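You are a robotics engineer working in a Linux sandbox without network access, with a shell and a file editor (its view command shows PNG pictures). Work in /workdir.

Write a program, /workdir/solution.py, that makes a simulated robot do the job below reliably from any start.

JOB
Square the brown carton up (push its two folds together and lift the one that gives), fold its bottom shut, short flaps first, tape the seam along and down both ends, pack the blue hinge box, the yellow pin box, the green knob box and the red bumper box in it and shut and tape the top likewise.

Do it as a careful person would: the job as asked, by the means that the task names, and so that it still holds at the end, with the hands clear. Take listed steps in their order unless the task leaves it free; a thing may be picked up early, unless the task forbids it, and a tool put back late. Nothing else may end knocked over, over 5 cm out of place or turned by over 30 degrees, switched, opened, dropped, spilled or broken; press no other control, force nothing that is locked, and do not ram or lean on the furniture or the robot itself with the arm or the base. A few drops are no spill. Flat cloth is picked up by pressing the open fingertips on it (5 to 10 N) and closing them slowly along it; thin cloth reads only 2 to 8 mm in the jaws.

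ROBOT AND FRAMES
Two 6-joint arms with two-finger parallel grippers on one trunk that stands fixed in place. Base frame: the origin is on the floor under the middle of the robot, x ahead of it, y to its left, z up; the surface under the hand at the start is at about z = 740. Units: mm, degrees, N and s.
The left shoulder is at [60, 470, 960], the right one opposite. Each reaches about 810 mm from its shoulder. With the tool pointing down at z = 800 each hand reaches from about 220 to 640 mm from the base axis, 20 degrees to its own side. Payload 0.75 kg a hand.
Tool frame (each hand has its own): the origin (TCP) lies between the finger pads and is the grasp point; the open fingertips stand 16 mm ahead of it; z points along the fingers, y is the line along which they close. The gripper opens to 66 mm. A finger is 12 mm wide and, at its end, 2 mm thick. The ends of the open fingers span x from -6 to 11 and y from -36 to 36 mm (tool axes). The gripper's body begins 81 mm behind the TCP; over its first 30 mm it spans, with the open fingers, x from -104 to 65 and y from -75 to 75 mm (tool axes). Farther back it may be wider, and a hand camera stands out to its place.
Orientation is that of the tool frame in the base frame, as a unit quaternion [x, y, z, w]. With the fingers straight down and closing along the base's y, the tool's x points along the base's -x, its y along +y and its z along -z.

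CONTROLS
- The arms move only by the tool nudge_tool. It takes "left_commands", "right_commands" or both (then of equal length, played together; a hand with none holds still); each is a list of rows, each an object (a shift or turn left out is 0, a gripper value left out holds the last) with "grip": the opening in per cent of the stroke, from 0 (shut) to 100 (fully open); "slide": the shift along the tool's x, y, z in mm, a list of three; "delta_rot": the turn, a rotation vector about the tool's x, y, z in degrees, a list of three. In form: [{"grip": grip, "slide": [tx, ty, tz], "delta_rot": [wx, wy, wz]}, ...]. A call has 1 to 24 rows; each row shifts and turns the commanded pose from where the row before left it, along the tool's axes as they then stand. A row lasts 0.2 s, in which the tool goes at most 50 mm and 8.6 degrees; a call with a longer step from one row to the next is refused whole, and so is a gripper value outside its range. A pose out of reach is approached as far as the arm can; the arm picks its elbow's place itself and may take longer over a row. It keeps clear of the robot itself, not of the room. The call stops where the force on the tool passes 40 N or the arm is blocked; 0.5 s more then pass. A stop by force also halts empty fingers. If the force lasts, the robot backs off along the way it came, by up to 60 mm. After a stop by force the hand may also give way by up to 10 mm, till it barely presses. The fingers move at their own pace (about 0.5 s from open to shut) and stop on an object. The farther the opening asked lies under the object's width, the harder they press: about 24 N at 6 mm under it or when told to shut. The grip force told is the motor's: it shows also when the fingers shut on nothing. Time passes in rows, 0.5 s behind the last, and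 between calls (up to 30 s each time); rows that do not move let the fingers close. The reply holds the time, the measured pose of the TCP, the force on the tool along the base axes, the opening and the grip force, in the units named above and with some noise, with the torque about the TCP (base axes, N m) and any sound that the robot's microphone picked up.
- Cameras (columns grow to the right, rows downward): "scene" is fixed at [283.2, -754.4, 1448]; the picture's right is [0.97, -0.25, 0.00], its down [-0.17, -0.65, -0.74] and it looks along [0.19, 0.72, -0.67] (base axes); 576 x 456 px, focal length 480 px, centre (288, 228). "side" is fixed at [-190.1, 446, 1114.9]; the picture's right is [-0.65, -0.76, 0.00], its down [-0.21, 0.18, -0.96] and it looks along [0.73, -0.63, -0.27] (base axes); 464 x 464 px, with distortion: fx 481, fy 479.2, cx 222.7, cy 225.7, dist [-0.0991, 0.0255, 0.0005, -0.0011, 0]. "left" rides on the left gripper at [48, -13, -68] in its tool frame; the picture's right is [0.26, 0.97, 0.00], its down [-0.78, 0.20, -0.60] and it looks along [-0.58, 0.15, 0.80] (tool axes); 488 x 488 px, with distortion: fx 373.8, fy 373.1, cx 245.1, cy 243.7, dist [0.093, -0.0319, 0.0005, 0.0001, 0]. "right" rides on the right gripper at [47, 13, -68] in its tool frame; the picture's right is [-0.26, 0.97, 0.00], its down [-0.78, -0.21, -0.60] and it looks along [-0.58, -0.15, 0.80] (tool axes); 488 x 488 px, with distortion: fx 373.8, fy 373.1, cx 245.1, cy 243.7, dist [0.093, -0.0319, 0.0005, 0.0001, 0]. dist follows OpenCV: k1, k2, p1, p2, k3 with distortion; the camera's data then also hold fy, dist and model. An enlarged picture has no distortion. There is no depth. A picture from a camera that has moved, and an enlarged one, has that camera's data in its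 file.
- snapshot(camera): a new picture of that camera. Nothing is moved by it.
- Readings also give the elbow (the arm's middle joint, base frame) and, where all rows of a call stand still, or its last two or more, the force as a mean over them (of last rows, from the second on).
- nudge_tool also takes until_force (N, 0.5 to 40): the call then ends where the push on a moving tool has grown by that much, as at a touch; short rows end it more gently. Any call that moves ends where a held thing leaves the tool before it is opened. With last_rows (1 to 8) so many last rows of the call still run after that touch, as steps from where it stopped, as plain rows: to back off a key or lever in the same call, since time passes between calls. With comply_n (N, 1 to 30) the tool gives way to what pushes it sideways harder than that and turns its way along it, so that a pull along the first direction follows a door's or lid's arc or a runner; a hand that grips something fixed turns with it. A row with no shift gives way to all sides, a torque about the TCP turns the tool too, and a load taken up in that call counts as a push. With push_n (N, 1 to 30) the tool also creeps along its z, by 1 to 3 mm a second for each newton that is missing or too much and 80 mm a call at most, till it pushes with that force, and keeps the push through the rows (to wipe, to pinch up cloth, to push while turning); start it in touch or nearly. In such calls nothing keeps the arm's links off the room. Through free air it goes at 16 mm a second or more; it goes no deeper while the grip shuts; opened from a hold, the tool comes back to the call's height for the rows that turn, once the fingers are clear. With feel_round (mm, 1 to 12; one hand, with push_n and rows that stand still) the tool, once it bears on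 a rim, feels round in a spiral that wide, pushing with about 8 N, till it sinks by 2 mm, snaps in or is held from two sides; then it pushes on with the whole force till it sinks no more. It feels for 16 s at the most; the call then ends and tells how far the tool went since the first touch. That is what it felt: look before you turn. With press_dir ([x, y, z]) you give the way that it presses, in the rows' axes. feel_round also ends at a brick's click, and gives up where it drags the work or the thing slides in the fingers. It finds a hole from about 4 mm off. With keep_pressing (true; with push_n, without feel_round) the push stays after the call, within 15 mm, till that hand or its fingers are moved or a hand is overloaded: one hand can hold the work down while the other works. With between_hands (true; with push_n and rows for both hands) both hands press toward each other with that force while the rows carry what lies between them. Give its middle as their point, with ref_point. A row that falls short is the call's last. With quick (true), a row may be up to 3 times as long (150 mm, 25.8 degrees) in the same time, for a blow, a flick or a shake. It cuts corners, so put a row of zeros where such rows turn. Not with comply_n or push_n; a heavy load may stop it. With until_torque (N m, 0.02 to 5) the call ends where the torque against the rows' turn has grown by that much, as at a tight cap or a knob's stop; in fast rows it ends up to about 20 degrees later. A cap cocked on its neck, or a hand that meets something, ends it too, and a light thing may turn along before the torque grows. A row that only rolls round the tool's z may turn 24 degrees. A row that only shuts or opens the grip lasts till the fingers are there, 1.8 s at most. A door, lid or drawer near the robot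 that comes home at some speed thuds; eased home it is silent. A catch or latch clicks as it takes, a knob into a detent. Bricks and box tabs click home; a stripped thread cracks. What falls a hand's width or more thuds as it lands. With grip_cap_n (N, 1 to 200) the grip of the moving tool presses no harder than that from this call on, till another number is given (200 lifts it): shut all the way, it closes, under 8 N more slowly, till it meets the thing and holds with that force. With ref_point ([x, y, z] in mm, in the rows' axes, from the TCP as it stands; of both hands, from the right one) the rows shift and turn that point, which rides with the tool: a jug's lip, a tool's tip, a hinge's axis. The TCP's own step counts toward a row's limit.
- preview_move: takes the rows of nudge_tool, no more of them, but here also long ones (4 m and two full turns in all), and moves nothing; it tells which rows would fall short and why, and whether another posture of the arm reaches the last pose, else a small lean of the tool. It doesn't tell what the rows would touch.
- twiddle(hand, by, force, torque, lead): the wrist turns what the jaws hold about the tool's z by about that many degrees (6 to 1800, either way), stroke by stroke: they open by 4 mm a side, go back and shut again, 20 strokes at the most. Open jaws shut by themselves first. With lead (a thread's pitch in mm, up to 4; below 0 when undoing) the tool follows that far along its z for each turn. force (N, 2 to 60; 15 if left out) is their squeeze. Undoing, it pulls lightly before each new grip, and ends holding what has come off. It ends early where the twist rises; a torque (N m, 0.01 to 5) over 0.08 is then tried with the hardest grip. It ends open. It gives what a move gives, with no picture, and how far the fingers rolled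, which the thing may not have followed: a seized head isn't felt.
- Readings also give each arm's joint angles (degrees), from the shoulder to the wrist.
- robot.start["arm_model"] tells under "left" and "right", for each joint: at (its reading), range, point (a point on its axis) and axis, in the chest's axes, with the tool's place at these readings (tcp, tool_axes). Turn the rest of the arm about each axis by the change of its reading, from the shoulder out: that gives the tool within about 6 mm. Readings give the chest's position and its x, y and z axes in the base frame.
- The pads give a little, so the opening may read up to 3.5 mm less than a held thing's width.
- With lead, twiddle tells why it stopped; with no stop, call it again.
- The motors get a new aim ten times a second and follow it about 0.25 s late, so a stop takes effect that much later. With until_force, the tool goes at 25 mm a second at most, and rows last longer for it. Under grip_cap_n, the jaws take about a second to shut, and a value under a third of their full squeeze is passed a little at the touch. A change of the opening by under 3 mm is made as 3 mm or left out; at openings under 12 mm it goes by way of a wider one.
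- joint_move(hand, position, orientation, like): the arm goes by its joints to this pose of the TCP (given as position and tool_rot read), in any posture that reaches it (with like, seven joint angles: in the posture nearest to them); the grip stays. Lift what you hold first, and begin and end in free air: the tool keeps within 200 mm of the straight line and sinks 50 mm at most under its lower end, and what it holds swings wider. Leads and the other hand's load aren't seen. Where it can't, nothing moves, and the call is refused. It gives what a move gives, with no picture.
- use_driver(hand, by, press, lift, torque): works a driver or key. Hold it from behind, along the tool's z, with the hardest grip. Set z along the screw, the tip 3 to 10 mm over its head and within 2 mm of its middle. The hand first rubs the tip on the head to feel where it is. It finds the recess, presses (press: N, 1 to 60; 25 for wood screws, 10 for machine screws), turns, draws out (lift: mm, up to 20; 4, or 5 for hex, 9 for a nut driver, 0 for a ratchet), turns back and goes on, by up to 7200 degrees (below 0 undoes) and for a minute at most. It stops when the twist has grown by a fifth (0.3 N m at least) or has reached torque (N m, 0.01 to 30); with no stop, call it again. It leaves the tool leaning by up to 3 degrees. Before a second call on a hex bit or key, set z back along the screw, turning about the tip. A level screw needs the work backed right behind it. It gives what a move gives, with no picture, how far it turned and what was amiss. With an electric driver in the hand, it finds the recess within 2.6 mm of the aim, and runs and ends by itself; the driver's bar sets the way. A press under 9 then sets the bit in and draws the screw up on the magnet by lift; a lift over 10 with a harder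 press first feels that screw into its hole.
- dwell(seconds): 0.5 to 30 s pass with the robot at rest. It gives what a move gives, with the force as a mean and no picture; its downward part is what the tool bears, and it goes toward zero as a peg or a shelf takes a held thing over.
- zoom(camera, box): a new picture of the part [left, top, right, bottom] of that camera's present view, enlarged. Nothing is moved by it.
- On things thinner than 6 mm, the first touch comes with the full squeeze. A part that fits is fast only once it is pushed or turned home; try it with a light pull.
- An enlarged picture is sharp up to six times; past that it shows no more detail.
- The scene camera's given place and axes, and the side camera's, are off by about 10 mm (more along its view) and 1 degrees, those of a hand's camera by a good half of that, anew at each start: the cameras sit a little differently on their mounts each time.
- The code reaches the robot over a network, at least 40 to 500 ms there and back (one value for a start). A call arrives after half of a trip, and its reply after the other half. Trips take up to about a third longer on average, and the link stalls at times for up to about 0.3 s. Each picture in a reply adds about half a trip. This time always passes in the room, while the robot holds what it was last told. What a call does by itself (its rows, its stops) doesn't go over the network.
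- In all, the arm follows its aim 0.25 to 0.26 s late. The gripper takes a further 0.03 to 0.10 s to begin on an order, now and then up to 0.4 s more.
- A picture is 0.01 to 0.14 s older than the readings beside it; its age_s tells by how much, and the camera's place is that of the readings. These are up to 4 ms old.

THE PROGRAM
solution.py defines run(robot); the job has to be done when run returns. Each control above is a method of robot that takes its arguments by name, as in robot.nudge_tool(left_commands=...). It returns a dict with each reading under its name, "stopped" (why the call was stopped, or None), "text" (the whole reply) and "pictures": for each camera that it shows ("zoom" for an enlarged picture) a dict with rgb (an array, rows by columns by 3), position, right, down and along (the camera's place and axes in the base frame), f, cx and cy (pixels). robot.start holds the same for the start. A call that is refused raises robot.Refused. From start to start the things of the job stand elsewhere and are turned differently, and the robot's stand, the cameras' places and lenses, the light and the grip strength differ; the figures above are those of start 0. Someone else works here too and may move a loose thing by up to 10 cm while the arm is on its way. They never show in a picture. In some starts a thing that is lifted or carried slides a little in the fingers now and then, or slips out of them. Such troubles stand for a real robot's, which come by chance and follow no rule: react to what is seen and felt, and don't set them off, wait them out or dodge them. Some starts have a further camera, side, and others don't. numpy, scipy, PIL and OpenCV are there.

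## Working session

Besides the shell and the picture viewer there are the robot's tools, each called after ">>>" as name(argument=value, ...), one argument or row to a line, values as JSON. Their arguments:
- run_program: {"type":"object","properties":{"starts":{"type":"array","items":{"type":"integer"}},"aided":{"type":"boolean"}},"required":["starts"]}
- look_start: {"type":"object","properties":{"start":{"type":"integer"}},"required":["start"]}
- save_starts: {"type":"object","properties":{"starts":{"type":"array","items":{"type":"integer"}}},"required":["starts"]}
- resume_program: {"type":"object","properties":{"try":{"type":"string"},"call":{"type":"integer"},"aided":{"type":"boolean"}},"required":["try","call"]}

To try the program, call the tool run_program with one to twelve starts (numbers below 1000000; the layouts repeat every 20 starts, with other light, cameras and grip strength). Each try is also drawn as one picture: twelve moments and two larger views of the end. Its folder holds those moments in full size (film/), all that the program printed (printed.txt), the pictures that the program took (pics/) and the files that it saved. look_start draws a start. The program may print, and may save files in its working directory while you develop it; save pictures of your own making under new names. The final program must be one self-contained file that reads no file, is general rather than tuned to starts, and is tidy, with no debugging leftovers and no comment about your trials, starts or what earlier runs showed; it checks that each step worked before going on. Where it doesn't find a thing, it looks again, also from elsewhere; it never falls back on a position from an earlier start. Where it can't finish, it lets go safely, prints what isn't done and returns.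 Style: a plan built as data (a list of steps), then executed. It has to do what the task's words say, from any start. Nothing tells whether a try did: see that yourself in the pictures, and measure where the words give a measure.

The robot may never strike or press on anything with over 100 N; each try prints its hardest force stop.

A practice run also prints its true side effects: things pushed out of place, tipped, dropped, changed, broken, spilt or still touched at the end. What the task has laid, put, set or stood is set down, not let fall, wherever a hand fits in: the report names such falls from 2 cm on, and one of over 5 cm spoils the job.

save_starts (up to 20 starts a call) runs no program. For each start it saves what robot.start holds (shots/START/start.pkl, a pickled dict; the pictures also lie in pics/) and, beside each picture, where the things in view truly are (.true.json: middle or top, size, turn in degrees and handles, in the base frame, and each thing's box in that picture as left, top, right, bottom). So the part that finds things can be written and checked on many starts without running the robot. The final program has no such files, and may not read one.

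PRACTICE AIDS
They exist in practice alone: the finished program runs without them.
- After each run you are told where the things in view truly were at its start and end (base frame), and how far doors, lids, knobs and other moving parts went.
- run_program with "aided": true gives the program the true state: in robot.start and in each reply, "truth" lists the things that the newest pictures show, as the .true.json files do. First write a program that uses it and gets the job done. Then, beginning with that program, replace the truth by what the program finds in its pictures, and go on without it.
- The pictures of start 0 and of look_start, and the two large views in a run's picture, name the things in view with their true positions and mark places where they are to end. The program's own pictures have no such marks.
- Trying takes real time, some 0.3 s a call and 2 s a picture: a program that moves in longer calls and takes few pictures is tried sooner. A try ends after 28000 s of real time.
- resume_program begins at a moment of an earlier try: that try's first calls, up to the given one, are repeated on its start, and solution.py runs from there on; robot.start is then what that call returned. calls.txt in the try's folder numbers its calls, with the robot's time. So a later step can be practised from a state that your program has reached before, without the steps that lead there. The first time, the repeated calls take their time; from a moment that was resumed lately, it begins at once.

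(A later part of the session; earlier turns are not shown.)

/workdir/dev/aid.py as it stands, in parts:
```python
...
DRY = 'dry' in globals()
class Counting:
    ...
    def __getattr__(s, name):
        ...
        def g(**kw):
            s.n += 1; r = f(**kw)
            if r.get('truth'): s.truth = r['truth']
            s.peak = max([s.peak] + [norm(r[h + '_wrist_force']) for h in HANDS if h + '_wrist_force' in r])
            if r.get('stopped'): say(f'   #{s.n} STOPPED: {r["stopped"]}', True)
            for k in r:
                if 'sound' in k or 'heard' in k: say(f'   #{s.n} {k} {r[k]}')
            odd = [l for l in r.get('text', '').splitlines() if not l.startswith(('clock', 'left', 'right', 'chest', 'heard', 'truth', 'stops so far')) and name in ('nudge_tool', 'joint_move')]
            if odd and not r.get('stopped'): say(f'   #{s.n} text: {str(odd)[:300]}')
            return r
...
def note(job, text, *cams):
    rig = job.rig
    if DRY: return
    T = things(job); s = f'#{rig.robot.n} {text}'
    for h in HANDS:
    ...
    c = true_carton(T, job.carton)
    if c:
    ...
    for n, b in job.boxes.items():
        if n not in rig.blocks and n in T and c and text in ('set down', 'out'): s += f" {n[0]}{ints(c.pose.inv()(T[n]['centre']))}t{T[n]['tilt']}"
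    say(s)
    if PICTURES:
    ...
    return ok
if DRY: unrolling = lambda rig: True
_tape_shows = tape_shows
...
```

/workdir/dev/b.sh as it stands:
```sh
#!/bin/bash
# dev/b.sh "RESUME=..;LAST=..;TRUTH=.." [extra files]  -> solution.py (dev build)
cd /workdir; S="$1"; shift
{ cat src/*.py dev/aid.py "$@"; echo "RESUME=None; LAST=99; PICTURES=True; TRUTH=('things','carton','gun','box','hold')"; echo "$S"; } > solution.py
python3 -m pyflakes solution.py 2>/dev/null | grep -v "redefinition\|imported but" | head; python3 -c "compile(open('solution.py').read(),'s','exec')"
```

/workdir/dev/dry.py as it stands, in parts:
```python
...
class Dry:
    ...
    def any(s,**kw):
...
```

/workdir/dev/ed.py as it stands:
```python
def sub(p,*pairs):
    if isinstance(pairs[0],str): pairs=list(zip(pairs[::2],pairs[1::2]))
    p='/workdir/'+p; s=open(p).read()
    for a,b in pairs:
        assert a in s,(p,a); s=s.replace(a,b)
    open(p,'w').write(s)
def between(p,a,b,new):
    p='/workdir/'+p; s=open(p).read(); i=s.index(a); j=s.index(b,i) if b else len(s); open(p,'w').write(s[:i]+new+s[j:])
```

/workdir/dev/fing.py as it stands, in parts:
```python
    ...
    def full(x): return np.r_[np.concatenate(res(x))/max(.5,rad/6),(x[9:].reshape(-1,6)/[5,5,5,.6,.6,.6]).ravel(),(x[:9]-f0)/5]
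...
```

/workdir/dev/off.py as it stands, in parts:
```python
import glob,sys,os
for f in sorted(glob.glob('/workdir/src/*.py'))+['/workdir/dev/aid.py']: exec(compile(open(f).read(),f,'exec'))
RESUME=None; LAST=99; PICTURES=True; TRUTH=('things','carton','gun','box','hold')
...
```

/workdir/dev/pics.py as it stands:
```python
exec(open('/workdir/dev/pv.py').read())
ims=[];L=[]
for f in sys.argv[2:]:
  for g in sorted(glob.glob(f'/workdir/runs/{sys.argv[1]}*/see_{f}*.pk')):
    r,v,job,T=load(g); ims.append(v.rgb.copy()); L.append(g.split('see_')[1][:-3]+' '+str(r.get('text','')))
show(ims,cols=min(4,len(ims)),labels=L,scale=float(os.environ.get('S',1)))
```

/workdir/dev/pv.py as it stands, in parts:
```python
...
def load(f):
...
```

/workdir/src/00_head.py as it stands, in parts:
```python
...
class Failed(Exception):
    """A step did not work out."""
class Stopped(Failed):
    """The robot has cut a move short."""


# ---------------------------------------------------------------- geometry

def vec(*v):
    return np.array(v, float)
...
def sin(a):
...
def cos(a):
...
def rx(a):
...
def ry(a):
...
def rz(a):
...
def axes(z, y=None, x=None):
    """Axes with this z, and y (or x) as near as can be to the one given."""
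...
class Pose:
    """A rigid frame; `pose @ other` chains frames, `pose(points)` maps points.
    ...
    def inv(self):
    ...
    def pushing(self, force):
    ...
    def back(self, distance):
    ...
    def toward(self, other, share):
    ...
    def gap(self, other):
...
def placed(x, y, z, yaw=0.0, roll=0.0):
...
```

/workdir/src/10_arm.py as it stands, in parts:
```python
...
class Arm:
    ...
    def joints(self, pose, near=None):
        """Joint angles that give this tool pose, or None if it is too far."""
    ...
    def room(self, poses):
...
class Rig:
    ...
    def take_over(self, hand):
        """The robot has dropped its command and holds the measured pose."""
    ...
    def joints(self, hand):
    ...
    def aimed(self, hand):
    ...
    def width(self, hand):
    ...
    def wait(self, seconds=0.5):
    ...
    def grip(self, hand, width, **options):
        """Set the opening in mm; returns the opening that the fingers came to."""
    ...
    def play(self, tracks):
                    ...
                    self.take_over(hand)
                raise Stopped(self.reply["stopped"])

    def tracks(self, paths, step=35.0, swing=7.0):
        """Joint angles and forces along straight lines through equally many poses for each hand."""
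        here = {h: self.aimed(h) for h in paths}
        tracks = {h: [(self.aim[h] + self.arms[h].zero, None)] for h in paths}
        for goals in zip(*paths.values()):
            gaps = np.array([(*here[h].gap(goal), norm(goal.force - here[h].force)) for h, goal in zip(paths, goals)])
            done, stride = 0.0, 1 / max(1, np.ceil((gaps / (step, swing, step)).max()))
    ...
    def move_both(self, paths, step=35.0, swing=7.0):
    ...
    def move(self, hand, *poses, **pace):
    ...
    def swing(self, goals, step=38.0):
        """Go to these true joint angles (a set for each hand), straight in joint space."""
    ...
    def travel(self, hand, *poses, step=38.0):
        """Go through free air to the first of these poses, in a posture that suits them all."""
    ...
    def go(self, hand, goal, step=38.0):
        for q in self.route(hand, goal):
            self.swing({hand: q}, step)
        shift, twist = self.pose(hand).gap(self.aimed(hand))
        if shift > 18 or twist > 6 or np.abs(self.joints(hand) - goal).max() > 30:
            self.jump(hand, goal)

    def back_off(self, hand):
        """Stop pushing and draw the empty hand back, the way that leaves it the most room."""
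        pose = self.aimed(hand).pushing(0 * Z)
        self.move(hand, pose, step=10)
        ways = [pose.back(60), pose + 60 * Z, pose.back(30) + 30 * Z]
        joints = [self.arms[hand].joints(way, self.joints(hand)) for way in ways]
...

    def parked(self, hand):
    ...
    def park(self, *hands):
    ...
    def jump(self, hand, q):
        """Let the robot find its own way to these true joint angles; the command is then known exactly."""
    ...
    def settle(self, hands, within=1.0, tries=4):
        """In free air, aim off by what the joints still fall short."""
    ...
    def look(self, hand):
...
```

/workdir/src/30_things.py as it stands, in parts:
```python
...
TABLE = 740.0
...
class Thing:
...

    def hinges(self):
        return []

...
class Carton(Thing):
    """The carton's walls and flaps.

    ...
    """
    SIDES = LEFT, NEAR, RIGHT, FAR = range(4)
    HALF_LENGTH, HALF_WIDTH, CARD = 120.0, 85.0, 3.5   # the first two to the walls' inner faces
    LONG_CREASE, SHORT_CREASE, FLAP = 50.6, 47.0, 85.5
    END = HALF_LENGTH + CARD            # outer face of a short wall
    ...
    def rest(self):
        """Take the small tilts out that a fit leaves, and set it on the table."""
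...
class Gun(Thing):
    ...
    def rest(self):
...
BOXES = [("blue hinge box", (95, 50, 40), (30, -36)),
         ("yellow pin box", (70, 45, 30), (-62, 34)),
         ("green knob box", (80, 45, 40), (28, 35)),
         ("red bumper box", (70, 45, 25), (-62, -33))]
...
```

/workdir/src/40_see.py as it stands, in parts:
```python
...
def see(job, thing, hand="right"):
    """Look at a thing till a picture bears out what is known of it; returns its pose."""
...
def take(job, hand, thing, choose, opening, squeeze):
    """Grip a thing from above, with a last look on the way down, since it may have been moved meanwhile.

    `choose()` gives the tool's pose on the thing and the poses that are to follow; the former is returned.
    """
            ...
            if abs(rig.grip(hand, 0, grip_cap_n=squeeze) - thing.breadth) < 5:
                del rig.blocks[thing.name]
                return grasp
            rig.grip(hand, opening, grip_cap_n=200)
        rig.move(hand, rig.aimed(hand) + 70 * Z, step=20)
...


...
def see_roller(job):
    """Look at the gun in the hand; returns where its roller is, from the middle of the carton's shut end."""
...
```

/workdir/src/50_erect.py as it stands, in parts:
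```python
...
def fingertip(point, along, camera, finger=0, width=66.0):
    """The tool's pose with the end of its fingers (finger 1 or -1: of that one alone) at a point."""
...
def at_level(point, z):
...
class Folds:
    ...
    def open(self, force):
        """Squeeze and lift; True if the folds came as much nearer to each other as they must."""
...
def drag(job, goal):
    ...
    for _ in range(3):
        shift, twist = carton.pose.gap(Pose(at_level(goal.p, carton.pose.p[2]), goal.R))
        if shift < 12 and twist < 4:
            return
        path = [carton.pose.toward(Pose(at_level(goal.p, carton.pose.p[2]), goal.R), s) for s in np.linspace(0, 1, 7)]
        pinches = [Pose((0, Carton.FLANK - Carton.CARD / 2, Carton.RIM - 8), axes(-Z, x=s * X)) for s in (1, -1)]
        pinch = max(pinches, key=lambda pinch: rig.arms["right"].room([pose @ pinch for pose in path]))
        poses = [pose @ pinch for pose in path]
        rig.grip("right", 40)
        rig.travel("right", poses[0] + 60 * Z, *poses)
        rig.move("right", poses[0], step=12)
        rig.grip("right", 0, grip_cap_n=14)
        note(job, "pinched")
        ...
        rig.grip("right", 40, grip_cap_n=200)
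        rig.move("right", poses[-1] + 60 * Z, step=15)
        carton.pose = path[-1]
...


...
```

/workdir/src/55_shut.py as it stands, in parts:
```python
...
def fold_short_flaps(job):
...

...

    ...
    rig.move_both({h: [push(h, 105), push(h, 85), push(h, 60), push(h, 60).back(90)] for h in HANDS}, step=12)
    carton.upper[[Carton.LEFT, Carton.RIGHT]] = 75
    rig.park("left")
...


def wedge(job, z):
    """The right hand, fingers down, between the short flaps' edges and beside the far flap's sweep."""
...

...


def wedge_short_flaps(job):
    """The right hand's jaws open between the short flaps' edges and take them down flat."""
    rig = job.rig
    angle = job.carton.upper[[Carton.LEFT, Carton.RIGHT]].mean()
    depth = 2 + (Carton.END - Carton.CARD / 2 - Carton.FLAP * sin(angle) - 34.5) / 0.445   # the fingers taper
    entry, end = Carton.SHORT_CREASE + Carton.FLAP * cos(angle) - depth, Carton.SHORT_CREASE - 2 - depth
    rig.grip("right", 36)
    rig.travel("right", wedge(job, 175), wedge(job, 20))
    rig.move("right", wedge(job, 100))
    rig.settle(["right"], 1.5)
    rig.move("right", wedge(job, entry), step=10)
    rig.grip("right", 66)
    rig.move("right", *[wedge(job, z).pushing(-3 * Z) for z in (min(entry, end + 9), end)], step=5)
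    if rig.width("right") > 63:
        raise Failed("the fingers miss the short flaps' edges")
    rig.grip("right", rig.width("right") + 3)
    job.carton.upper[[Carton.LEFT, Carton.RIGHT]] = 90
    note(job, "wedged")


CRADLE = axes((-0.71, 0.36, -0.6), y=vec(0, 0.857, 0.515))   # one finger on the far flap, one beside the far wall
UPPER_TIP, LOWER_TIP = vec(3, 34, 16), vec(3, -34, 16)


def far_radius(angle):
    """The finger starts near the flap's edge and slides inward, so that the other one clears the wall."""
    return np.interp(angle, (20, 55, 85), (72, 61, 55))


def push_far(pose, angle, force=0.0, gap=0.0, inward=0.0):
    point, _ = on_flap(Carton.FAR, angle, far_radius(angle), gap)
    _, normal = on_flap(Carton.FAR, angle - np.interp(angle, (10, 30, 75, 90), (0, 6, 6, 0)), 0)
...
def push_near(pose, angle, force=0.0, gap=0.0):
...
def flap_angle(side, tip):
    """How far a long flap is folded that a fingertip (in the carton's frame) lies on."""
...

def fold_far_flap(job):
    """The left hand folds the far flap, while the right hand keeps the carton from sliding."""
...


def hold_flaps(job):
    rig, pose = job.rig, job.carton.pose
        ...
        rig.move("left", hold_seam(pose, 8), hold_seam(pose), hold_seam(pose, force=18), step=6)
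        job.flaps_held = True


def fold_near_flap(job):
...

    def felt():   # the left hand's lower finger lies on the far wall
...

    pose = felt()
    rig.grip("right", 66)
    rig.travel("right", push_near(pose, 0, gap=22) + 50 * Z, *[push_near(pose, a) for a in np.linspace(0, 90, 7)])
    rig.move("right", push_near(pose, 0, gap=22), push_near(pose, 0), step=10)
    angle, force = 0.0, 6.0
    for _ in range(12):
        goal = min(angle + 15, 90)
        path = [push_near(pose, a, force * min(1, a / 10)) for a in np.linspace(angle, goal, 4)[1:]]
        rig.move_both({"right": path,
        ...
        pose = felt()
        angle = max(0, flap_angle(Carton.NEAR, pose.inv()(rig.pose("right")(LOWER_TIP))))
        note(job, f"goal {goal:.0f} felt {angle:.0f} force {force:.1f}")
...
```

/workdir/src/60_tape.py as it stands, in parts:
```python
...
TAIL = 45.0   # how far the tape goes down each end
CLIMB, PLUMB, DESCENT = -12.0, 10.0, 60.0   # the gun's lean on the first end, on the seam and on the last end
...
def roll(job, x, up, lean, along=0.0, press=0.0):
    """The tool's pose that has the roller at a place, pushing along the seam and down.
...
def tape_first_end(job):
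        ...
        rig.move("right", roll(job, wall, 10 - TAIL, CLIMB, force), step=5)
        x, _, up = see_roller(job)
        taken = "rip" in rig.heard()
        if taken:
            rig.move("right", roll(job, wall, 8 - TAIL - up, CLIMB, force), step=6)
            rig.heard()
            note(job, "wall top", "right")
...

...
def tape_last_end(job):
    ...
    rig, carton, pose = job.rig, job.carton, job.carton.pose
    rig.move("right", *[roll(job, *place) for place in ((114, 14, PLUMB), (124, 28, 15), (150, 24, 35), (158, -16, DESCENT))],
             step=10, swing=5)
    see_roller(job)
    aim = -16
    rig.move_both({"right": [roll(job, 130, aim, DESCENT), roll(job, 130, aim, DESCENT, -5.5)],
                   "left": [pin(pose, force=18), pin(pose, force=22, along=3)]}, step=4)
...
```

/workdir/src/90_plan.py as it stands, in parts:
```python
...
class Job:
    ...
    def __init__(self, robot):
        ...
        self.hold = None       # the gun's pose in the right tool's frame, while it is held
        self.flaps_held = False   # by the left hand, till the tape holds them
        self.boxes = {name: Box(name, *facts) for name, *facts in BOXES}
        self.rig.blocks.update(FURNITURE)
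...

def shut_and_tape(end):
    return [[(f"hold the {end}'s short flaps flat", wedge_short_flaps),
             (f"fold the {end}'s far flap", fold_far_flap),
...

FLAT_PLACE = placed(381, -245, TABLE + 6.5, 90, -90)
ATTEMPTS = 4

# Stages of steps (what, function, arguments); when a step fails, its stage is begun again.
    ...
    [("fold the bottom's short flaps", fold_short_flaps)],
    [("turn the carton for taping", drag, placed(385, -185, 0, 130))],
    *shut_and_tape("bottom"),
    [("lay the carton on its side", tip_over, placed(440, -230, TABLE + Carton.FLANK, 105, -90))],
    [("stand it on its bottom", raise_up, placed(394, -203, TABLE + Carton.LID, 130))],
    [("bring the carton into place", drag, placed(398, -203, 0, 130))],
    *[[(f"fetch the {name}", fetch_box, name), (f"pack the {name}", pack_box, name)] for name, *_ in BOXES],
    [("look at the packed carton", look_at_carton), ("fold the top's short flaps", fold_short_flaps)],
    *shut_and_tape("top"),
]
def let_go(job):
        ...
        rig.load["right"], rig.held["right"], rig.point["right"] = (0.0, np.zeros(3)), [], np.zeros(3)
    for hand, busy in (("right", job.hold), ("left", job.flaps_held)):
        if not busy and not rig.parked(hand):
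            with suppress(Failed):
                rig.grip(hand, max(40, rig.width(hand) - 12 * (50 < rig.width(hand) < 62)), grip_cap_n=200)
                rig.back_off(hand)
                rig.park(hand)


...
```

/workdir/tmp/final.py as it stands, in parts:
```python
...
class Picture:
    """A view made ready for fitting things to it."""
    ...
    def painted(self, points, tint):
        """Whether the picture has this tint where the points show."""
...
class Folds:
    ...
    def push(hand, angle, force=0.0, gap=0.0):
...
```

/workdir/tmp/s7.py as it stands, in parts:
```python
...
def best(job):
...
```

```bash
cd /workdir; ls runs/089_start3 | sed -n '1,400p' | grep "see_[456]" | tr '\n' ' ' | cut -c1-900; grep -n '"out"' src/*.py
```

```text
see_402_blue.pk see_412_glance.pk see_424_noter.pk see_429_yellow.pk see_438_glance.pk see_457_yellow.pk see_466_glance.pk see_481_noter.pk see_486_green.pk see_494_glance.pk see_513_green.pk see_522_glance.pk see_534_carton.pk see_538_green.pk see_545_glance.pk see_558_noter.pk see_563_red.pk see_572_glance.pk see_589_red.pk see_598_glance.pk see_612_noter.pk see_617_carton.pk see_635_carton.pk see_666_noter.pk see_670_carton.pk see_694_carton.pk see_699_tape.pk 
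src/65_pack.py:72:    note(job, "out", "right")
```

```bash
cd /workdir; S=0.6 python3 dev/pics.py 089_start3 424 481 558 612
```

```text
(no output)
```

View /workdir/tmp/a.png

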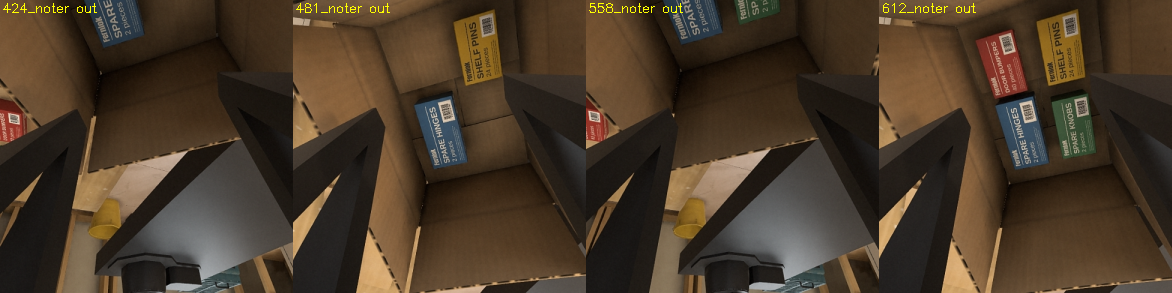

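```bash
cd /workdir; cat src/35_fit.py
```

```text
# ---------------------------------------------------------------- fitting shapes to pictures

CORNERS = np.array(list(product((-1, 1), repeat=3)))
# Colours, as the logarithms of red to green and of green to blue.
TINTS = {"brown": (0.24, 0.42), "grey": (0.02, 0.0), "red": (0.68, 0.14), "yellow": (0.24, 1.1),
         "green": (-0.25, 0.27), "blue": (-0.25, -0.18)}
EDGES = [(i, j) for j in range(8) for i in range(j) if np.abs(CORNERS[i] - CORNERS[j]).sum() == 2]


def corners(solids):
    return np.vstack([pose(half * CORNERS) for pose, half in solids])


def edges(solids):
    return corners(solids).reshape(-1, 8, 3)[:, EDGES].reshape(-1, 2, 3)


def behind(eye, points, solids):
    """Which of the points a cuboid hides from the eye."""
    hidden = np.zeros(len(points), bool)
    for pose, half in solids:
        start, ways = pose.inv()(eye), (points - eye) @ pose.R + 1e-9
        a, b = (-half - start) / ways, (half - start) / ways
        enter, leave = np.minimum(a, b).max(1), np.maximum(a, b).min(1)
        hidden |= (enter < leave) & (leave > 0) & (enter < 1 - 1.5 / np.linalg.norm(ways, axis=1))
    return hidden


def behind_balls(eye, points, centres, radii):
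    ways, length = unit(points - eye), np.linalg.norm(points - eye, axis=1, keepdims=True)
    along = np.clip(ways @ (centres - eye).T, 0, length)
    return (np.linalg.norm(eye + along[..., None] * ways[:, None] - centres, axis=-1) < radii).any(1)


def strength(step):
    """From 0 to 1, how plainly a step of the three colour channels shows an edge."""
    size = np.linalg.norm(step, axis=-1)
    return size / (size + 0.07)


def on_lines(lines, shares):
    return lines[:, :1] + shares[..., None] * (lines[:, 1:] - lines[:, :1])


def normals_of(pixels):
    return unit(pixels[..., -1, :] - pixels[..., 0, :] + 1e-9)[..., ::-1] * (1, -1)


class Picture:
    """A view made ready for fitting things to it."""
    BEARINGS = 12   # of the edges that the coarse search tells apart

    def __init__(self, view):
        self.view, self.eye = view, view.pose.p
        red, green, blue = cv2.split(np.log(cv2.GaussianBlur(view.rgb.astype(np.float32), (0, 0), 0.8) + 14))
        self.colours = np.dstack([(red + green + blue) / 3, 2 * (red - green), green - blue])
        self.tints = np.argmin([np.hypot(red - green - a, green - blue - b) for a, b in TINTS.values()], axis=0)

    def shows(self, points, solids=()):
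        return (self.view.inside(self.view.pixels(points)) & ~behind(self.eye, points, solids)
                & ~behind_balls(self.eye, points, *self.view.robot))

    def painted(self, points, tint):
        """Whether the picture has this tint where the points show."""
        pixels = self.view.pixels(points)
        inside = self.view.inside(pixels)
        columns, rows = np.moveaxis((pixels * inside[..., None]).round().astype(int), -1, 0)
        return inside & (self.tints[rows, columns] == list(TINTS).index(tint))

    def redness(self, points):
        return sample(self.colours[..., 1], self.view.pixels(points))

    def pieces(self, thing, length=26):
        """A thing's lines, cut into pieces of so many pixels: the number of each one's line, and shares along it."""
        lines = thing.lines()
        ends = self.view.pixels(lines)
        counts = np.clip(np.round(np.linalg.norm(ends[:, 1] - ends[:, 0], axis=-1) / length + 0.2), 0, 20).astype(int)
        line = np.repeat(np.arange(len(lines)), counts)
        before = np.arange(len(line)) - np.searchsorted(line, line)
        return line, (before[:, None] + np.linspace(0.06, 0.94, 8)) / counts[line, None]

    def shown_pieces(self, thing):
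        line, shares = self.pieces(thing)
        shown = self.shows(on_lines(thing.lines()[line], shares[:, [0, 3, 7]]).reshape(-1, 3), thing.body())
        return line[shown.reshape(-1, 3).all(1)], shares[shown.reshape(-1, 3).all(1)]

    def profiles(self, pixels, reach):
        """For each piece, how much an edge stands out at each half pixel to its side."""
        offsets, normals = np.arange(-reach - 8, reach + 8.1, 0.5), normals_of(pixels)[:, None, None]
        sides = [cv2.remap(self.colours, np.float32(pixels[:, None] + (offsets[:, None, None] + side) * normals
                                                    ).reshape(len(pixels), -1, 2),
                           None, cv2.INTER_LINEAR, borderMode=cv2.BORDER_REPLICATE) for side in (1, -1)]
        plain = strength((sides[0] - sides[1]).reshape(len(pixels), len(offsets), -1, 3).mean(2))
        gain = gaussian_filter1d(plain, reach / 4, axis=1) - gaussian_filter1d(plain, 12 + reach, axis=1)
        return gain * (np.abs(offsets) <= reach)

    def quality(self, thing, reach=3):
        """How well a thing's lines lie on the picture's edges; about 0.2 where it truly is."""
        line, shares = self.shown_pieces(thing)
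        if len(line) < 6:
            return 0.0
        gain = self.profiles(self.view.pixels(on_lines(thing.lines()[line], shares)), reach)
        spots = thing.spots()[self.shows(thing.spots())]
        paint = self.painted(spots, thing.tint).sum() / (len(spots) + 0.1)
        return gain[:, gain.shape[1] // 2].sum() / (len(line) + 10) * min(1, paint / 0.35)

    def fit(self, first, reaches=(24, 12, 6, 3)):
        """The thing, moved a little so that its lines lie best on the picture's edges."""
        spread = first.spread()
        state, random = np.zeros(len(spread)), np.random.default_rng(0)
        for reach in reaches:
            line, shares = self.shown_pieces(first.moved(state))
            if len(line) < 6:
                break
            pixels, *others = [self.view.pixels(on_lines(first.moved(state + step).lines()[line], shares))
                               for step in [0, *np.diag(spread / 50)]]
            slopes = 50 * ((others - pixels).mean(2) * normals_of(pixels)).sum(-1)
            gain, mean = self.profiles(pixels, reach), np.zeros(len(spread))
            cover = np.linalg.inv(np.eye(len(spread)) + 4 * len(spread) * slopes @ slopes.T / len(line) / reach ** 2)
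            for _ in range(9):
                tries = random.multivariate_normal(mean, cover, 900)
                at = np.clip(np.round(2 * tries @ slopes) + gain.shape[1] // 2, 0, gain.shape[1] - 1).astype(int)
                scores = gain[np.arange(len(line)), at].sum(1) - 0.12 * ((tries + state / spread) ** 2).sum(1)
                best = tries[np.argsort(-scores)[:60]]
                mean, cover = best.mean(0), 0.2 * cover + np.cov(best.T)
            state = state + mean * spread
        return first.moved(state)

    @cached_property
    def edge_maps(self):
        """At half size, for each bearing: how much an edge that faces that way stands out near each pixel."""
        small, maps = cv2.resize(self.colours, None, fx=0.5, fy=0.5, interpolation=cv2.INTER_AREA), []
        x, y = np.meshgrid(np.arange(-7, 8), np.arange(-7, 8))
        for bearing in np.arange(self.BEARINGS) * 180 / self.BEARINGS:
            across, along = x * cos(bearing) + y * sin(bearing), y * cos(bearing) - x * sin(bearing)
            kernel = across * np.exp(-across ** 2 / 1.5 - along ** 2 / 25)
            plain = cv2.dilate(strength(cv2.filter2D(small, -1, 1.5 * kernel / np.abs(kernel).sum())), np.ones((3, 3)))
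            maps.append(cv2.GaussianBlur(plain, (0, 0), 1.2) - cv2.GaussianBlur(plain, (0, 0), 8))
        return np.array(maps)

    def search(self, thing, reach, turns, count=4):
        """The thing at the places on its level, within reach, where it is likeliest to be."""
        steps, found = np.arange(-reach, reach + 1, 6), []
        for angle in turns:
            shifts = np.array(list(product(steps, steps, [0])))
            turned = thing.moved(vec(0, 0, 0, 0, 0, angle))
            paint = self.painted(turned.spots() + shifts[:, None], thing.tint).mean(1)
            shifts, paint = shifts[paint > 0.3], np.minimum(paint[paint > 0.3], 0.6)
            if not len(shifts):
                continue
            middle = shifts.mean(0)
            there = turned.moved(np.r_[middle, 0, 0, 0])
            line, shares = self.pieces(there, 36)
            points = on_lines(there.lines()[line], shares[:, 3:5])
            points = points[~behind(self.eye, points[:, 0], there.body())]
            normals = normals_of(self.view.pixels(points))
            bearings = np.round(atan2(normals[:, 1], normals[:, 0]) * self.BEARINGS / 180).astype(int) % self.BEARINGS
            pixels = self.view.pixels(points[:, 0] - middle + shifts[:, None])
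            inside = self.view.inside(pixels)
            columns, rows = np.moveaxis((pixels / 2 * inside[..., None]).astype(int), -1, 0)
            scores = (self.edge_maps[bearings, rows, columns] * inside).sum(1) / (inside.sum(1) + len(points) / 3 + 1)
            found += [(scores[i] * paint[i], np.r_[shifts[i], 0, 0, angle]) for i in np.argsort(-scores * paint)[:12]]
        kept = []
        for _, six in sorted(found, key=lambda pair: -pair[0]):
            if len(kept) < count and all(norm(six - other) > 16 for other in kept):
                kept.append(six)
        return [thing.moved(six) for six in kept]

    def locate(self, thing, reach, turns):
        """The thing where it fits the picture best; where it was expected wins a close call."""
        fits = [self.bend(self.fit(thing))] + [self.fit(start) for start in self.search(thing, reach, turns)]
        best = max(fits, key=lambda fit: self.quality(fit) + 0.01 * (fit is fits[0]))
        return self.polish(best if best is fits[0] else self.bend(best))

    def bend(self, thing):
        """Try each of the thing's hinges through its whole range."""
        for hinge in thing.hinges():
            bent = self.fit(max(thing.bent(hinge), key=lambda other: self.quality(other, 6)), (8, 3))
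            if self.quality(bent) > self.quality(thing) + 0.012:
                thing = bent
        return thing

    def polish(self, thing):
        """Edges that run close together can hold a fit, so it is also tried from a little to each side."""
        starts = [thing.moved(np.r_[shift, 0, 0, 0]) for shift in (0 * X, 4 * X, -4 * X, 4 * Y, -4 * Y)]
        return max([thing] + [self.fit(start, (5, 3)) for start in starts], key=self.quality)
```

```bash
cd /workdir; cat > tmp/e.py <<'E'
exec(open('dev/ed.py').read())
sub('src/00_head.py','''    """The robot has cut a move short."""
''','''    """The robot has cut a move short."""


class OutOfReach(Stopped):
    """The robot could not follow a row."""
''')
sub('src/10_arm.py','''                raise Stopped(self.reply["stopped"])
''','''                raise Stopped(self.reply["stopped"])
            if "out of reach" in self.reply["text"]:
                for hand in tracks:
                    self.take_over(hand)
                    with suppress(self.robot.Refused):
                        self.jump(hand, self.joints(hand))
                raise OutOfReach("the arm cannot follow its way")
''','''            self.swing({hand: q}, step)
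        shift''','''            try:
                self.swing({hand: q}, step)
            except OutOfReach:   # rows cannot always lead the wrist through its straight posture
                self.jump(hand, q)
        shift''')
sub('dev/aid.py',"if not l.startswith(('clock', 'left', 'right', 'chest', 'heard', 'truth', 'stops so far'))","if not l.startswith(('clock', 'left_', 'right_', 'left joints', 'right joints', 'chest', 'heard', 'truth', 'stops so far'))")

# ---- shutting
between('src/55_shut.py','def wedge(job, z):','CRADLE =','''def wedge_short_flaps(job):
    """The right hand's jaws open between the short flaps' edges, beside the far flap's sweep, and take them down flat."""
    rig, carton = job.rig, job.carton
    if carton.upper[Carton.FAR] > 40:   # it keeps them down already
        return

    def wedge(z, twist):
        return carton.pose @ fingertip(vec(0, 37, z), -Z, rz(twist) @ -Y)

    angle = carton.upper[Carton.SHORT].mean()
    depth = 2 + (Carton.END - Carton.CARD / 2 - Carton.FLAP * sin(angle) - 34.5) / 0.445   # the fingers taper
    entry, end = Carton.SHORT_CREASE + Carton.FLAP * cos(angle) - depth, Carton.SHORT_CREASE - 2 - depth
    twist = max(range(-12, 13), key=lambda t: min(2.5, rig.arms["right"].room([wedge(175, t), wedge(20, t)])) - abs(t) / 20)
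    rig.grip("right", 36)
    rig.travel("right", wedge(175, twist), wedge(20, twist))
    rig.move("right", wedge(100, twist))
    rig.settle(["right"], 1.5)
    rig.move("right", wedge(entry, twist), step=10)
    rig.grip("right", 66)
    rig.move("right", *[wedge(z, twist).pushing(-3 * Z) for z in (min(entry, end + 9), end)], step=5)
    if rig.width("right") > 63:
        raise Failed("the fingers miss the short flaps' edges")
    rig.grip("right", rig.width("right") + 3)
    rig.move("right", wedge(end, twist).pushing(-2 * Z))
    rig.settle(["right"], 2.5, tries=2)
    carton.upper[Carton.SHORT], job.wedged = 90, True
    note(job, f"wedged twist {twist}")
    see(job, carton, "left")


''')
sub('src/55_shut.py','carton.upper[[Carton.LEFT, Carton.RIGHT]]','carton.upper[Carton.SHORT]')
sub('src/30_things.py','''    SIDES = LEFT, NEAR, RIGHT, FAR = range(4)
''','''    SIDES = LEFT, NEAR, RIGHT, FAR = range(4)
    SHORT = [LEFT, RIGHT]
''','''    def hinges(self):
        """Those that are free''','''    def spring_back(self):
        """The hands have let go of the upper flaps."""
        if not self.taped:
            self.upper = np.minimum(self.upper, np.where(np.isin(self.SIDES, self.SHORT), 80, 0.6 * self.upper))

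    def hinges(self):
        """Those that are free''')
between('src/55_shut.py','def fold_far_flap(job):','def hold_flaps(job):','''def spring(angle, rest):
    """The share of its full torque that a flap, at rest at one angle, puts up at another."""
    return np.clip((angle - rest) / max(10, rest), 0, 1)


def fold_far_flap(job):
    """The left hand folds the far flap, while the right hand keeps the carton from sliding."""
    rig, carton, pose = job.rig, job.carton, job.carton.pose
    angle = rest = carton.upper[Carton.FAR]
    rig.grip("left", 66)
    rig.travel("left", push_far(pose, rest, gap=25), *[push_far(pose, a) for a in np.linspace(rest, 90, 7)])
    rig.move("left", push_far(pose, rest), step=8)
    torque = 460.0
    for _ in range(14):
        goal = min(angle + 12, 88)
        rig.move("left", *[push_far(pose, a, torque / far_radius(a) * spring(a, rest))
                           for a in np.linspace(angle, goal, 4)[1:]], step=7)
        angle = carton.upper[Carton.FAR] = max(rest, flap_angle(Carton.FAR, pose.inv()(rig.pose("left")(UPPER_TIP))))
        note(job, f"goal {goal:.0f} felt {angle:.0f} torque {torque:.0f} tip {pose.inv()(rig.pose('left')(UPPER_TIP))}")
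        if angle >= 80:
            break
        torque = np.clip(torque + np.clip((goal - angle - 1) * 12, -60, 90), 250, 850)
    else:
        raise Failed("the far flap does not fold")
    rig.move("left", push_far(pose, 90, 12, inward=1), step=6)
    carton.upper[[*Carton.SHORT, Carton.FAR]] = 90
    if job.wedged:
        pull_wedge(job)
    see(job, carton)
    carton.pose = pose


def pull_wedge(job):
    job.wedged, pose = False, job.rig.aimed("right")
    job.rig.grip("right", 40)
    job.rig.move("right", pose + 25 * Z, pose + 145 * Z, step=15)


''')
sub('src/55_shut.py','''    pose = felt()
    rig.grip("right", 66)
    rig.travel("right", push_near(pose, 0, gap=22) + 50 * Z, *[push_near(pose, a) for a in np.linspace(0, 90, 7)])
    rig.move("right", push_near(pose, 0, gap=22), push_near(pose, 0), step=10)
    angle, force = 0.0, 6.0
''','''    pose, force = felt(), 6.0
    angle = rest = carton.upper[Carton.NEAR]
    rig.grip("right", 66)
    rig.travel("right", push_near(pose, rest, gap=22) + 50 * Z, *[push_near(pose, a) for a in np.linspace(rest, 90, 7)])
    rig.move("right", push_near(pose, rest, gap=22), push_near(pose, rest), step=10)
''','force * min(1, a / 10)) for a in np.linspace(angle, goal','force * spring(a, rest)) for a in np.linspace(angle, goal',
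'''        angle = max(0, flap_angle(Carton.NEAR,''','''        angle = carton.upper[Carton.NEAR] = max(rest, flap_angle(Carton.NEAR,''')
sub('src/50_erect.py','''        pinches = [Pose((0, Carton.FLANK - Carton.CARD / 2, Carton.RIM - 8), axes(-Z, x=s * X)) for s in (1, -1)]
''','''        flap = Pose((0, Carton.FLANK - Carton.CARD / 2, Carton.LONG_CREASE), rx(carton.upper[Carton.NEAR]))
        pinches = [flap @ Pose((Carton.FLAP - 8) * Z, axes(-Z, x=s * X)) for s in (1, -1)]
''','''        rig.travel("right", poses[0] + 60 * Z, *poses)
        rig.move("right", poses[0], step=12)
        rig.grip("right", 0, grip_cap_n=14)''','''        rig.travel("right", poses[0].back(60), *poses)
        rig.move("right", poses[0], step=12)
        rig.grip("right", 0, grip_cap_n=14)''','''rig.move("right", poses[-1] + 60 * Z, step=15)''','''rig.move("right", poses[-1].back(60), step=15)''')

# ---- last end
sub('src/60_tape.py','''    rig.move("right", *[roll(job, *place) for place in ((114, 14, PLUMB), (124, 28, 15), (150, 24, 35), (158, -16, DESCENT))],
             step=10, swing=5)
    see_roller(job)
    aim = -16
''','''    rig.move("right", *[roll(job, *place) for place in ((114, 14, PLUMB), (124, 28, 15), (150, 24, 35))], step=10, swing=5)
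    aim = -16
    for _ in range(3):
        rig.move("right", roll(job, 158, aim, DESCENT), step=10, swing=5)
        up = see_roller(job)[2]
        if up < -4:
            break
        aim -= up + 10
''','''        x, _, up = see_roller(job)
        if up < 4 - TAIL:
''','''        x, _, up = see_roller(job)
        if x < Carton.END:
            raise Failed("the roller has missed the last end")
        if up < 4 - TAIL:
''')

# ---- packing
between('src/65_pack.py','RELAY =',None,'''RELAYS = [vec(x, y, 0) for y in (-48, -62, -34) for x in (222, 210)]   # beside the carton's left end


def box_grasp(box, camera, lean):
    return fingertip((box.size[2] - 17) * Z, ry(lean) @ -Z, camera * X)


def box_way(job, hand, box, heading, lift, way, grasps):
    """The handiest grasp on a box, and the tool's poses that lift the box and take it along this way."""
    if box.pose.R[:, 0] @ heading < 0:
        box.pose = box.pose @ Pose(R=rz(180))
    ways = [(grasp, [pose @ grasp for pose in (box.pose, box.pose + lift * Z, *way)]) for grasp in grasps]
    return max(ways, key=lambda way: min(20, job.rig.arms[hand].room(way[1])))


def way_to_relay(job, box):
    """To the spot that both hands reach best."""
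    there, but, ways = copy(box), (box.name, "table"), []
    for relay in RELAYS:
        there.pose = spot = Pose(at_level(job.carton.pose(relay), TABLE - 1), job.carton.pose.R)
        grasp, way = box_way(job, "left", box, Y, 65, [spot + 75 * Z, spot + 20 * Z, spot],
                             [box_grasp(box, 1, lean) for lean in (15, 25, 35)])
        ease = min(job.rig.ease("left", way[::-1], but), job.rig.ease("right", way_into_carton(job, there)[1], but))
        ways.append((min(ease, 15), grasp, way))
    return max(ways, key=lambda way: way[0])[1:]


def way_into_carton(job, box):
    (x, y), carton = box.seat, job.carton.pose
    tilt = 14 * np.sign(y)   # so that the hand clears the long flaps
    way = [carton @ Pose((x, y * share, Carton.FLOOR - 1.5 + up + box.breadth / 2 * abs(sin(tilt * share))), rx(tilt * share))
           for up, share in ((208, 0), (123, 0), (65, 0), (47, 1), (0, 1))]
    return box_way(job, "right", box, carton.R[:, 0], 215, way, [box_grasp(box, -1, -11 * np.sign(x))])


def move_box(job, hand, box, find_way, paces):
    """Grip a box and take it along its way; if the hand is held up, it puts the box back. Returns the way."""
    rig = job.rig
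    grasp, way = take(job, hand, box, lambda: find_way(job, box), min(66, box.breadth + 18), 14)
    way[0] = box.pose @ grasp
    try:
        for reached, (pose, step) in enumerate(zip(way[1:], paces)):
            rig.move(hand, pose, step=step, swing=4 + step / 12)
            if rig.width(hand) < box.breadth - 8:
                raise Failed(f"the {box.name} has slipped out")
            if step > paces[min(reached + 1, len(paces) - 1)]:
                rig.settle([hand], 1.5)
        note(job, "set down")
    except Failed:
        if rig.width(hand) > box.breadth - 8:
            rig.move(hand, *way[reached::-1], step=15, swing=5)
        raise
    finally:
        box.pose, rig.blocks[box.name] = rig.pose(hand) @ grasp.inv(), box
        box.rest()
        rig.grip(hand, box.breadth + 8, grip_cap_n=200)
    return way


def packed(job, box):
    """Whether the box, if it was last had over the carton, shows in it from above."""
    rig, pose = job.rig, job.carton.pose
    if (np.abs(pose.inv()(box.pose.p)[:2]) > (Carton.END + 40, Carton.FLANK + 40)).any():
        return False
    rig.blocks.pop(box.name, None)
    inside = pose(list(product(range(-112, 113, 5), range(-77, 78, 5), [Carton.FLOOR + box.size[2]])))
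    for x in (-62, -35):
        rig.travel("right", pose @ fingertip(vec(x, 0, Carton.RIM + 40), ry(11) @ -Z, -X))
        rig.wait()
        area = 25 * Picture(rig.look("right")).painted(inside, box.tint).sum()
        note(job, f"out {area / box.size[0] / box.size[1]:.2f}")
        if area > box.size[0] * box.size[1] / 4:
            return True
    return False


def pack_box(job, name):
    """The right hand packs a box; the left one first brings it nearer if need be."""
    rig, box = job.rig, job.boxes[name]
    if packed(job, box):
        return
    if rig.arms["right"].room(way_into_carton(job, box)[1]) < 8:
        way = move_box(job, "left", box, way_to_relay, (25, 25, 25, 6))
        rig.move("left", way[-1] + 80 * Z, step=25)
        rig.park("left")
    way = move_box(job, "right", box, way_into_carton, (35, 35, 35, 10, 10, 10))
    rig.move("right", *way[:1:-1], step=15, swing=5)
    if not packed(job, box):
        raise Failed(f"the {name} does not show in the carton")
''')
sub('src/40_see.py','''`choose()` gives the tool's pose on the thing and the poses that are to follow; the former is returned.''','''`choose()` gives the tool's pose on the thing and the poses that are to follow; its last answer is returned.''',
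'''                del rig.blocks[thing.name]
                return grasp
''','''                rig.blocks.pop(thing.name, None)
                return grasp, onward
''')

# ---- plan
sub('src/90_plan.py','''        self.flaps_held = False   # by the left hand, till the tape holds them
''','''        self.wedged = False       # the right hand, between the short flaps
        self.flaps_held = False   # by the left hand, till the tape holds them
''','''def shut_and_tape(end):
    return [[(f"hold the {end}'s short flaps flat", wedge_short_flaps),''','''def shut_and_tape(end, place):
    return [[("bring the carton into place", drag, place),
             (f"hold the {end}'s short flaps flat", wedge_short_flaps),''',
'''FLAT_PLACE = placed(381, -245, TABLE + 6.5, 90, -90)
''','''FLAT_PLACE = placed(381, -245, TABLE + 6.5, 90, -90)
PACKING_PLACE = placed(398, -203, TABLE + Carton.LID, 130)
''','''    [("turn the carton for taping", drag, placed(385, -185, 0, 130))],
    *shut_and_tape("bottom"),''','''    *shut_and_tape("bottom", placed(385, -185, TABLE + Carton.RIM, 129)),''',
'''drag, placed(398, -203, 0, 130))],
    *[[(f"fetch the {name}", fetch_box, name), (f"pack the {name}", pack_box, name)] for name, *_ in BOXES],''','''drag, PACKING_PLACE)],
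    *[[(f"pack the {name}", pack_box, name)] for name, *_ in BOXES],''','''*shut_and_tape("top"),''','''*shut_and_tape("top", PACKING_PLACE),''',
'''    for hand, busy in (("right", job.hold), ("left", job.flaps_held)):
        if not busy and not rig.parked(hand):
            with suppress(Failed):
                rig.grip(hand, max(40, rig.width(hand) - 12 * (50 < rig.width(hand) < 62)), grip_cap_n=200)
                rig.back_off(hand)
                rig.park(hand)
''','''    free = [hand for hand, busy in (("left", job.flaps_held), ("right", job.hold)) if not (busy or rig.parked(hand))]
    with suppress(Failed):
        rig.move_both({hand: [rig.aimed(hand).pushing(0 * Z)] for hand in free or ["right"]}, step=3)
    for hand in free:
        with suppress(Failed):
            if hand == "right" and job.wedged:
                pull_wedge(job)
            rig.grip(hand, max(40, rig.width(hand)), grip_cap_n=200)
            rig.back_off(hand)
            rig.park(hand)
    if not job.flaps_held:
        job.carton.spring_back()
''')
sub('src/10_arm.py','''        """Stop pushing and draw the empty hand back, the way that leaves it the most room."""
        pose = self.aimed(hand).pushing(0 * Z)
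        self.move(hand, pose, step=10)
''','''        """Draw the empty hand back, the way that leaves it the most room."""
        pose = self.aimed(hand)
''')
sub('src/50_erect.py','''        shift, twist = carton.pose.gap(Pose(at_level(goal.p, carton.pose.p[2]), goal.R))
''','''        shift, twist = carton.pose.gap(goal)
''','''carton.pose.toward(Pose(at_level(goal.p, carton.pose.p[2]), goal.R), s) for s in''','''carton.pose.toward(goal, share) for share in''')
sub('src/55_shut.py','''    if rig.width("right") > 63:
        raise Failed("the fingers miss''','''    job.wedged = True
    if rig.width("right") > 63:
        raise Failed("the fingers miss''','''    carton.upper[Carton.SHORT], job.wedged = 90, True
''','''    carton.upper[Carton.SHORT] = 90
''')
sub('dev/aid.py',"text in ('set down', 'out')","text.startswith(('set down', 'out'))","if DRY: unrolling = lambda rig: True","if DRY: unrolling = lambda rig: True; Picture.painted = lambda s, p, t: np.ones(len(p), bool)")
E
python3 tmp/e.py && python3 dev/dry.py 4 | cut -c1-150 | sed -n '5,9p;19,50p'
cat > tmp/t.py <<'E'
exec(open('/workdir/dev/pv.py').read())
for n in (424,481,558,612):
    r,v,job,T=load(f'runs/089_start3/see_{n}_noter.pk'); P=Picture(v)
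    print(n,[ (b.tint, round(25*P.painted(job.carton.pose(list(product(range(-112, 113, 5), range(-77, 78, 5), [Carton.FLOOR + b.size[2]]))),b.tint).sum()/b.size[0]/b.size[1],2)) for b in job.boxes.values()])
E
python3 tmp/t.py
```

```text
4 bring the carton into place      r: n56 m24 s77 c99 ; 0s
5 hold the bottom's short flaps fl r: n29 m3 s67 c99 ; l: n17 m28 s78 c99 ; 0s
6 fold the bottom's far flap       l: n36 m10 s24 c35 ; r: n16 m3 s69 c49 ; 0s
7 fold the bottom's near flap      r: n82 m25 s74 c43 ; l: n68 m9 s1 c41 ; 1s
8 hold the bottom shut             0s
424 [('blue', np.float64(0.27)), ('yellow', np.float64(0.0)), ('green', np.float64(0.0)), ('red', np.float64(0.0))]
481 [('blue', np.float64(0.73)), ('yellow', np.float64(0.76)), ('green', np.float64(0.0)), ('red', np.float64(0.0))]
558 [('blue', np.float64(0.31)), ('yellow', np.float64(0.0)), ('green', np.float64(0.17)), ('red', np.float64(0.0))]
612 [('blue', np.float64(0.76)), ('yellow', np.float64(0.71)), ('green', np.float64(0.88)), ('red', np.float64(0.86))]
```

```bash
cd /workdir; python3 dev/dry.py 4 2>&1 | cut -c1-150 | tail -8
```

```text
7 fold the bottom's near flap      r: n82 m25 s74 c43 ; l: n68 m9 s1 c41 ; 1s
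8 hold the bottom shut             0s
9 take the tape gun                r: n98 m19 s23 c6 tape ; 1s
10 tape the bottom's first end     r: n39 m64 s47 c70 ; l: n29 m25 s28 c99 ; 0s
11 tape the bottom's seam          r: n37 m68 s44 c32 ; l: n34 m22 s2 c28 ; 0s
FAILED 12 tape the bottom's last end the roller has missed the last end
Could not tape the bottom's last end: the roller has missed the last end.
end 229 [453, -222, 747] yaw90 k88 u[0, 0, 0, 0]
```

```bash
cd /workdir; cat >> dev/aid.py <<'E'
if DRY:
    _see_roller = see_roller
    def see_roller(job):
        r = _see_roller(job)
        return vec(max(r[0], 135), *r[1:]) if r[0] > 100 and r[2] < 0 else r
E
python3 dev/dry.py 4 2>&1 | cut -c1-150 | sed -n '17,50p'; grep -n "wedge\|job.wedged" src/*.py | head -20
```

```text
src/55_shut.py:38:def wedge_short_flaps(job):
src/55_shut.py:44:    def wedge(z, twist):
src/55_shut.py:50:    twist = max(range(-12, 13), key=lambda t: min(2.5, rig.arms["right"].room([wedge(175, t), wedge(20, t)])) - abs(t) / 20)
src/55_shut.py:52:    rig.travel("right", wedge(175, twist), wedge(20, twist))
src/55_shut.py:53:    rig.move("right", wedge(100, twist))
src/55_shut.py:55:    rig.move("right", wedge(entry, twist), step=10)
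src/55_shut.py:57:    rig.move("right", *[wedge(z, twist).pushing(-3 * Z) for z in (min(entry, end + 9), end)], step=5)
src/55_shut.py:58:    job.wedged = True
src/55_shut.py:62:    rig.move("right", wedge(end, twist).pushing(-2 * Z))
src/55_shut.py:65:    note(job, f"wedged twist {twist}")
src/55_shut.py:126:    if job.wedged:
src/55_shut.py:127:        pull_wedge(job)
src/55_shut.py:132:def pull_wedge(job):
src/55_shut.py:133:    job.wedged, pose = False, job.rig.aimed("right")
src/90_plan.py:14:        self.wedged = False       # the right hand, between the short flaps
src/90_plan.py:43:             (f"hold the {end}'s short flaps flat", wedge_short_flaps),
src/90_plan.py:91:            if hand == "right" and job.wedged:
src/90_plan.py:92:                pull_wedge(job)
```

```bash
cd /workdir; python3 dev/dry.py 4 2>&1 | cut -c1-150 | tail -5; tail -8 dev/aid.py; grep -n "^DRY" dev/aid.py
```

```text
10 tape the bottom's first end     r: n39 m64 s47 c70 ; l: n29 m25 s28 c99 ; 0s
11 tape the bottom's seam          r: n37 m68 s44 c32 ; l: n34 m22 s2 c28 ; 0s
FAILED 12 tape the bottom's last end the roller has missed the last end
Could not tape the bottom's last end: the roller has missed the last end.
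end 229 [453, -222, 747] yaw90 k88 u[0, 0, 0, 0]
    try: _run(robot)
    except Enough: pass
    print('end', job.rig.robot.n, show_state(job))
if DRY:
    _see_roller = see_roller
    def see_roller(job):
        r = _see_roller(job)
        return vec(max(r[0], 135), *r[1:]) if r[0] > 100 and r[2] < 0 else r
7:DRY = 'dry' in globals()
```

```bash
cd /workdir; python3 - <<'E'
exec(open('dev/ed.py').read())
sub('dev/aid.py',"return vec(max(r[0], 135), *r[1:]) if r[0] > 100 and r[2] < 0 else r","return vec(135, 0, r[2] - 15) if job.rig.push['right'] @ job.carton.pose.R[:, 0] < -3 else r")
E
python3 dev/dry.py 4 2>&1 | cut -c1-150 | sed -n '13,50p'
```

```text
12 tape the bottom's last end      r: n68 m26 s59 c20 stand; l: n43 m32 s55 c22 stand; 0s
13 put the tape gun back           r: n101 m27 s25 c6 tape ; 0s
14 check the bottom's tape         r: n19 m28 s35 c60 ; l: n20 m41 s62 c99 ; 0s
15 see that the tape gun lies wher r: n9 m28 s93 c99 ; 0s
16 lay the carton on its side      l: n110 m18 s1 c4 stand; r: n118 m3 s93 c19 tape ; 2s
17 stand it on its bottom          r: n77 m14 s48 c43 ; l: n1 m41 s85 c99 ; 1s
18 bring the carton into place     0s
19 pack the blue hinge box         l: n68 m31 s38 c3 blue ; r: n75 m23 s33 c-8 blue ; 1s
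20 pack the yellow pin box         l: n67 m29 s37 c3 yello; r: n74 m18 s55 c-6 yello; 1s
21 pack the green knob box         l: n76 m28 s38 c3 green; r: n77 m26 s55 c-8 green; 1s
22 pack the red bumper box         l: n83 m18 s20 c2 red b; r: n75 m15 s29 c-4 red b; 1s
23 look at the packed carton       r: n4 m26 s84 c99 ; 0s
24 fold the top's short flaps      l: n111 m12 s21 c64 ; r: n74 m11 s70 c43 ; 1s
25 bring the carton into place     0s
26 hold the top's short flaps flat r: n33 m3 s52 c99 ; l: n18 m25 s68 c99 ; 0s
27 fold the top's far flap         l: n35 m21 s19 c31 ; r: n15 m3 s54 c51 ; 0s
28 fold the top's near flap        r: n58 m20 s60 c43 ; l: n57 m18 s1 c31 ; 1s
29 hold the top shut               0s
30 take the tape gun               r: n101 m37 s16 c6 tape ; 0s
31 tape the top's first end        r: n39 m58 s31 c33 ; l: n29 m18 s23 c49 ; 0s
32 tape the top's seam             r: n37 m60 s28 c32 ; l: n35 m18 s1 c38 ; 0s
33 tape the top's last end         r: n67 m26 s43 c20 stand; l: n42 m20 s51 c22 stand; 0s
34 put the tape gun back           r: n102 m27 s16 c6 tape ; 0s
35 check the top's tape            r: n16 m32 s35 c59 ; l: n20 m41 s49 c99 ; 0s
36 see that the tape gun lies wher r: n9 m33 s90 c99 ; 0s
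Done: the carton is packed and taped at both ends.
end 596 [453, -222, 747] yaw90 k-88 u[0, 90, 90, 0]
```

```bash
cd /workdir; python3 - <<'E'
exec(open('dev/ed.py').read())
sub('src/55_shut.py',"        job.flaps_held = True\n","        job.flaps_held, job.carton.upper = True, np.full(4, 90.0)\n")
E
dev/b.sh ""
```

```text
(no output)
```

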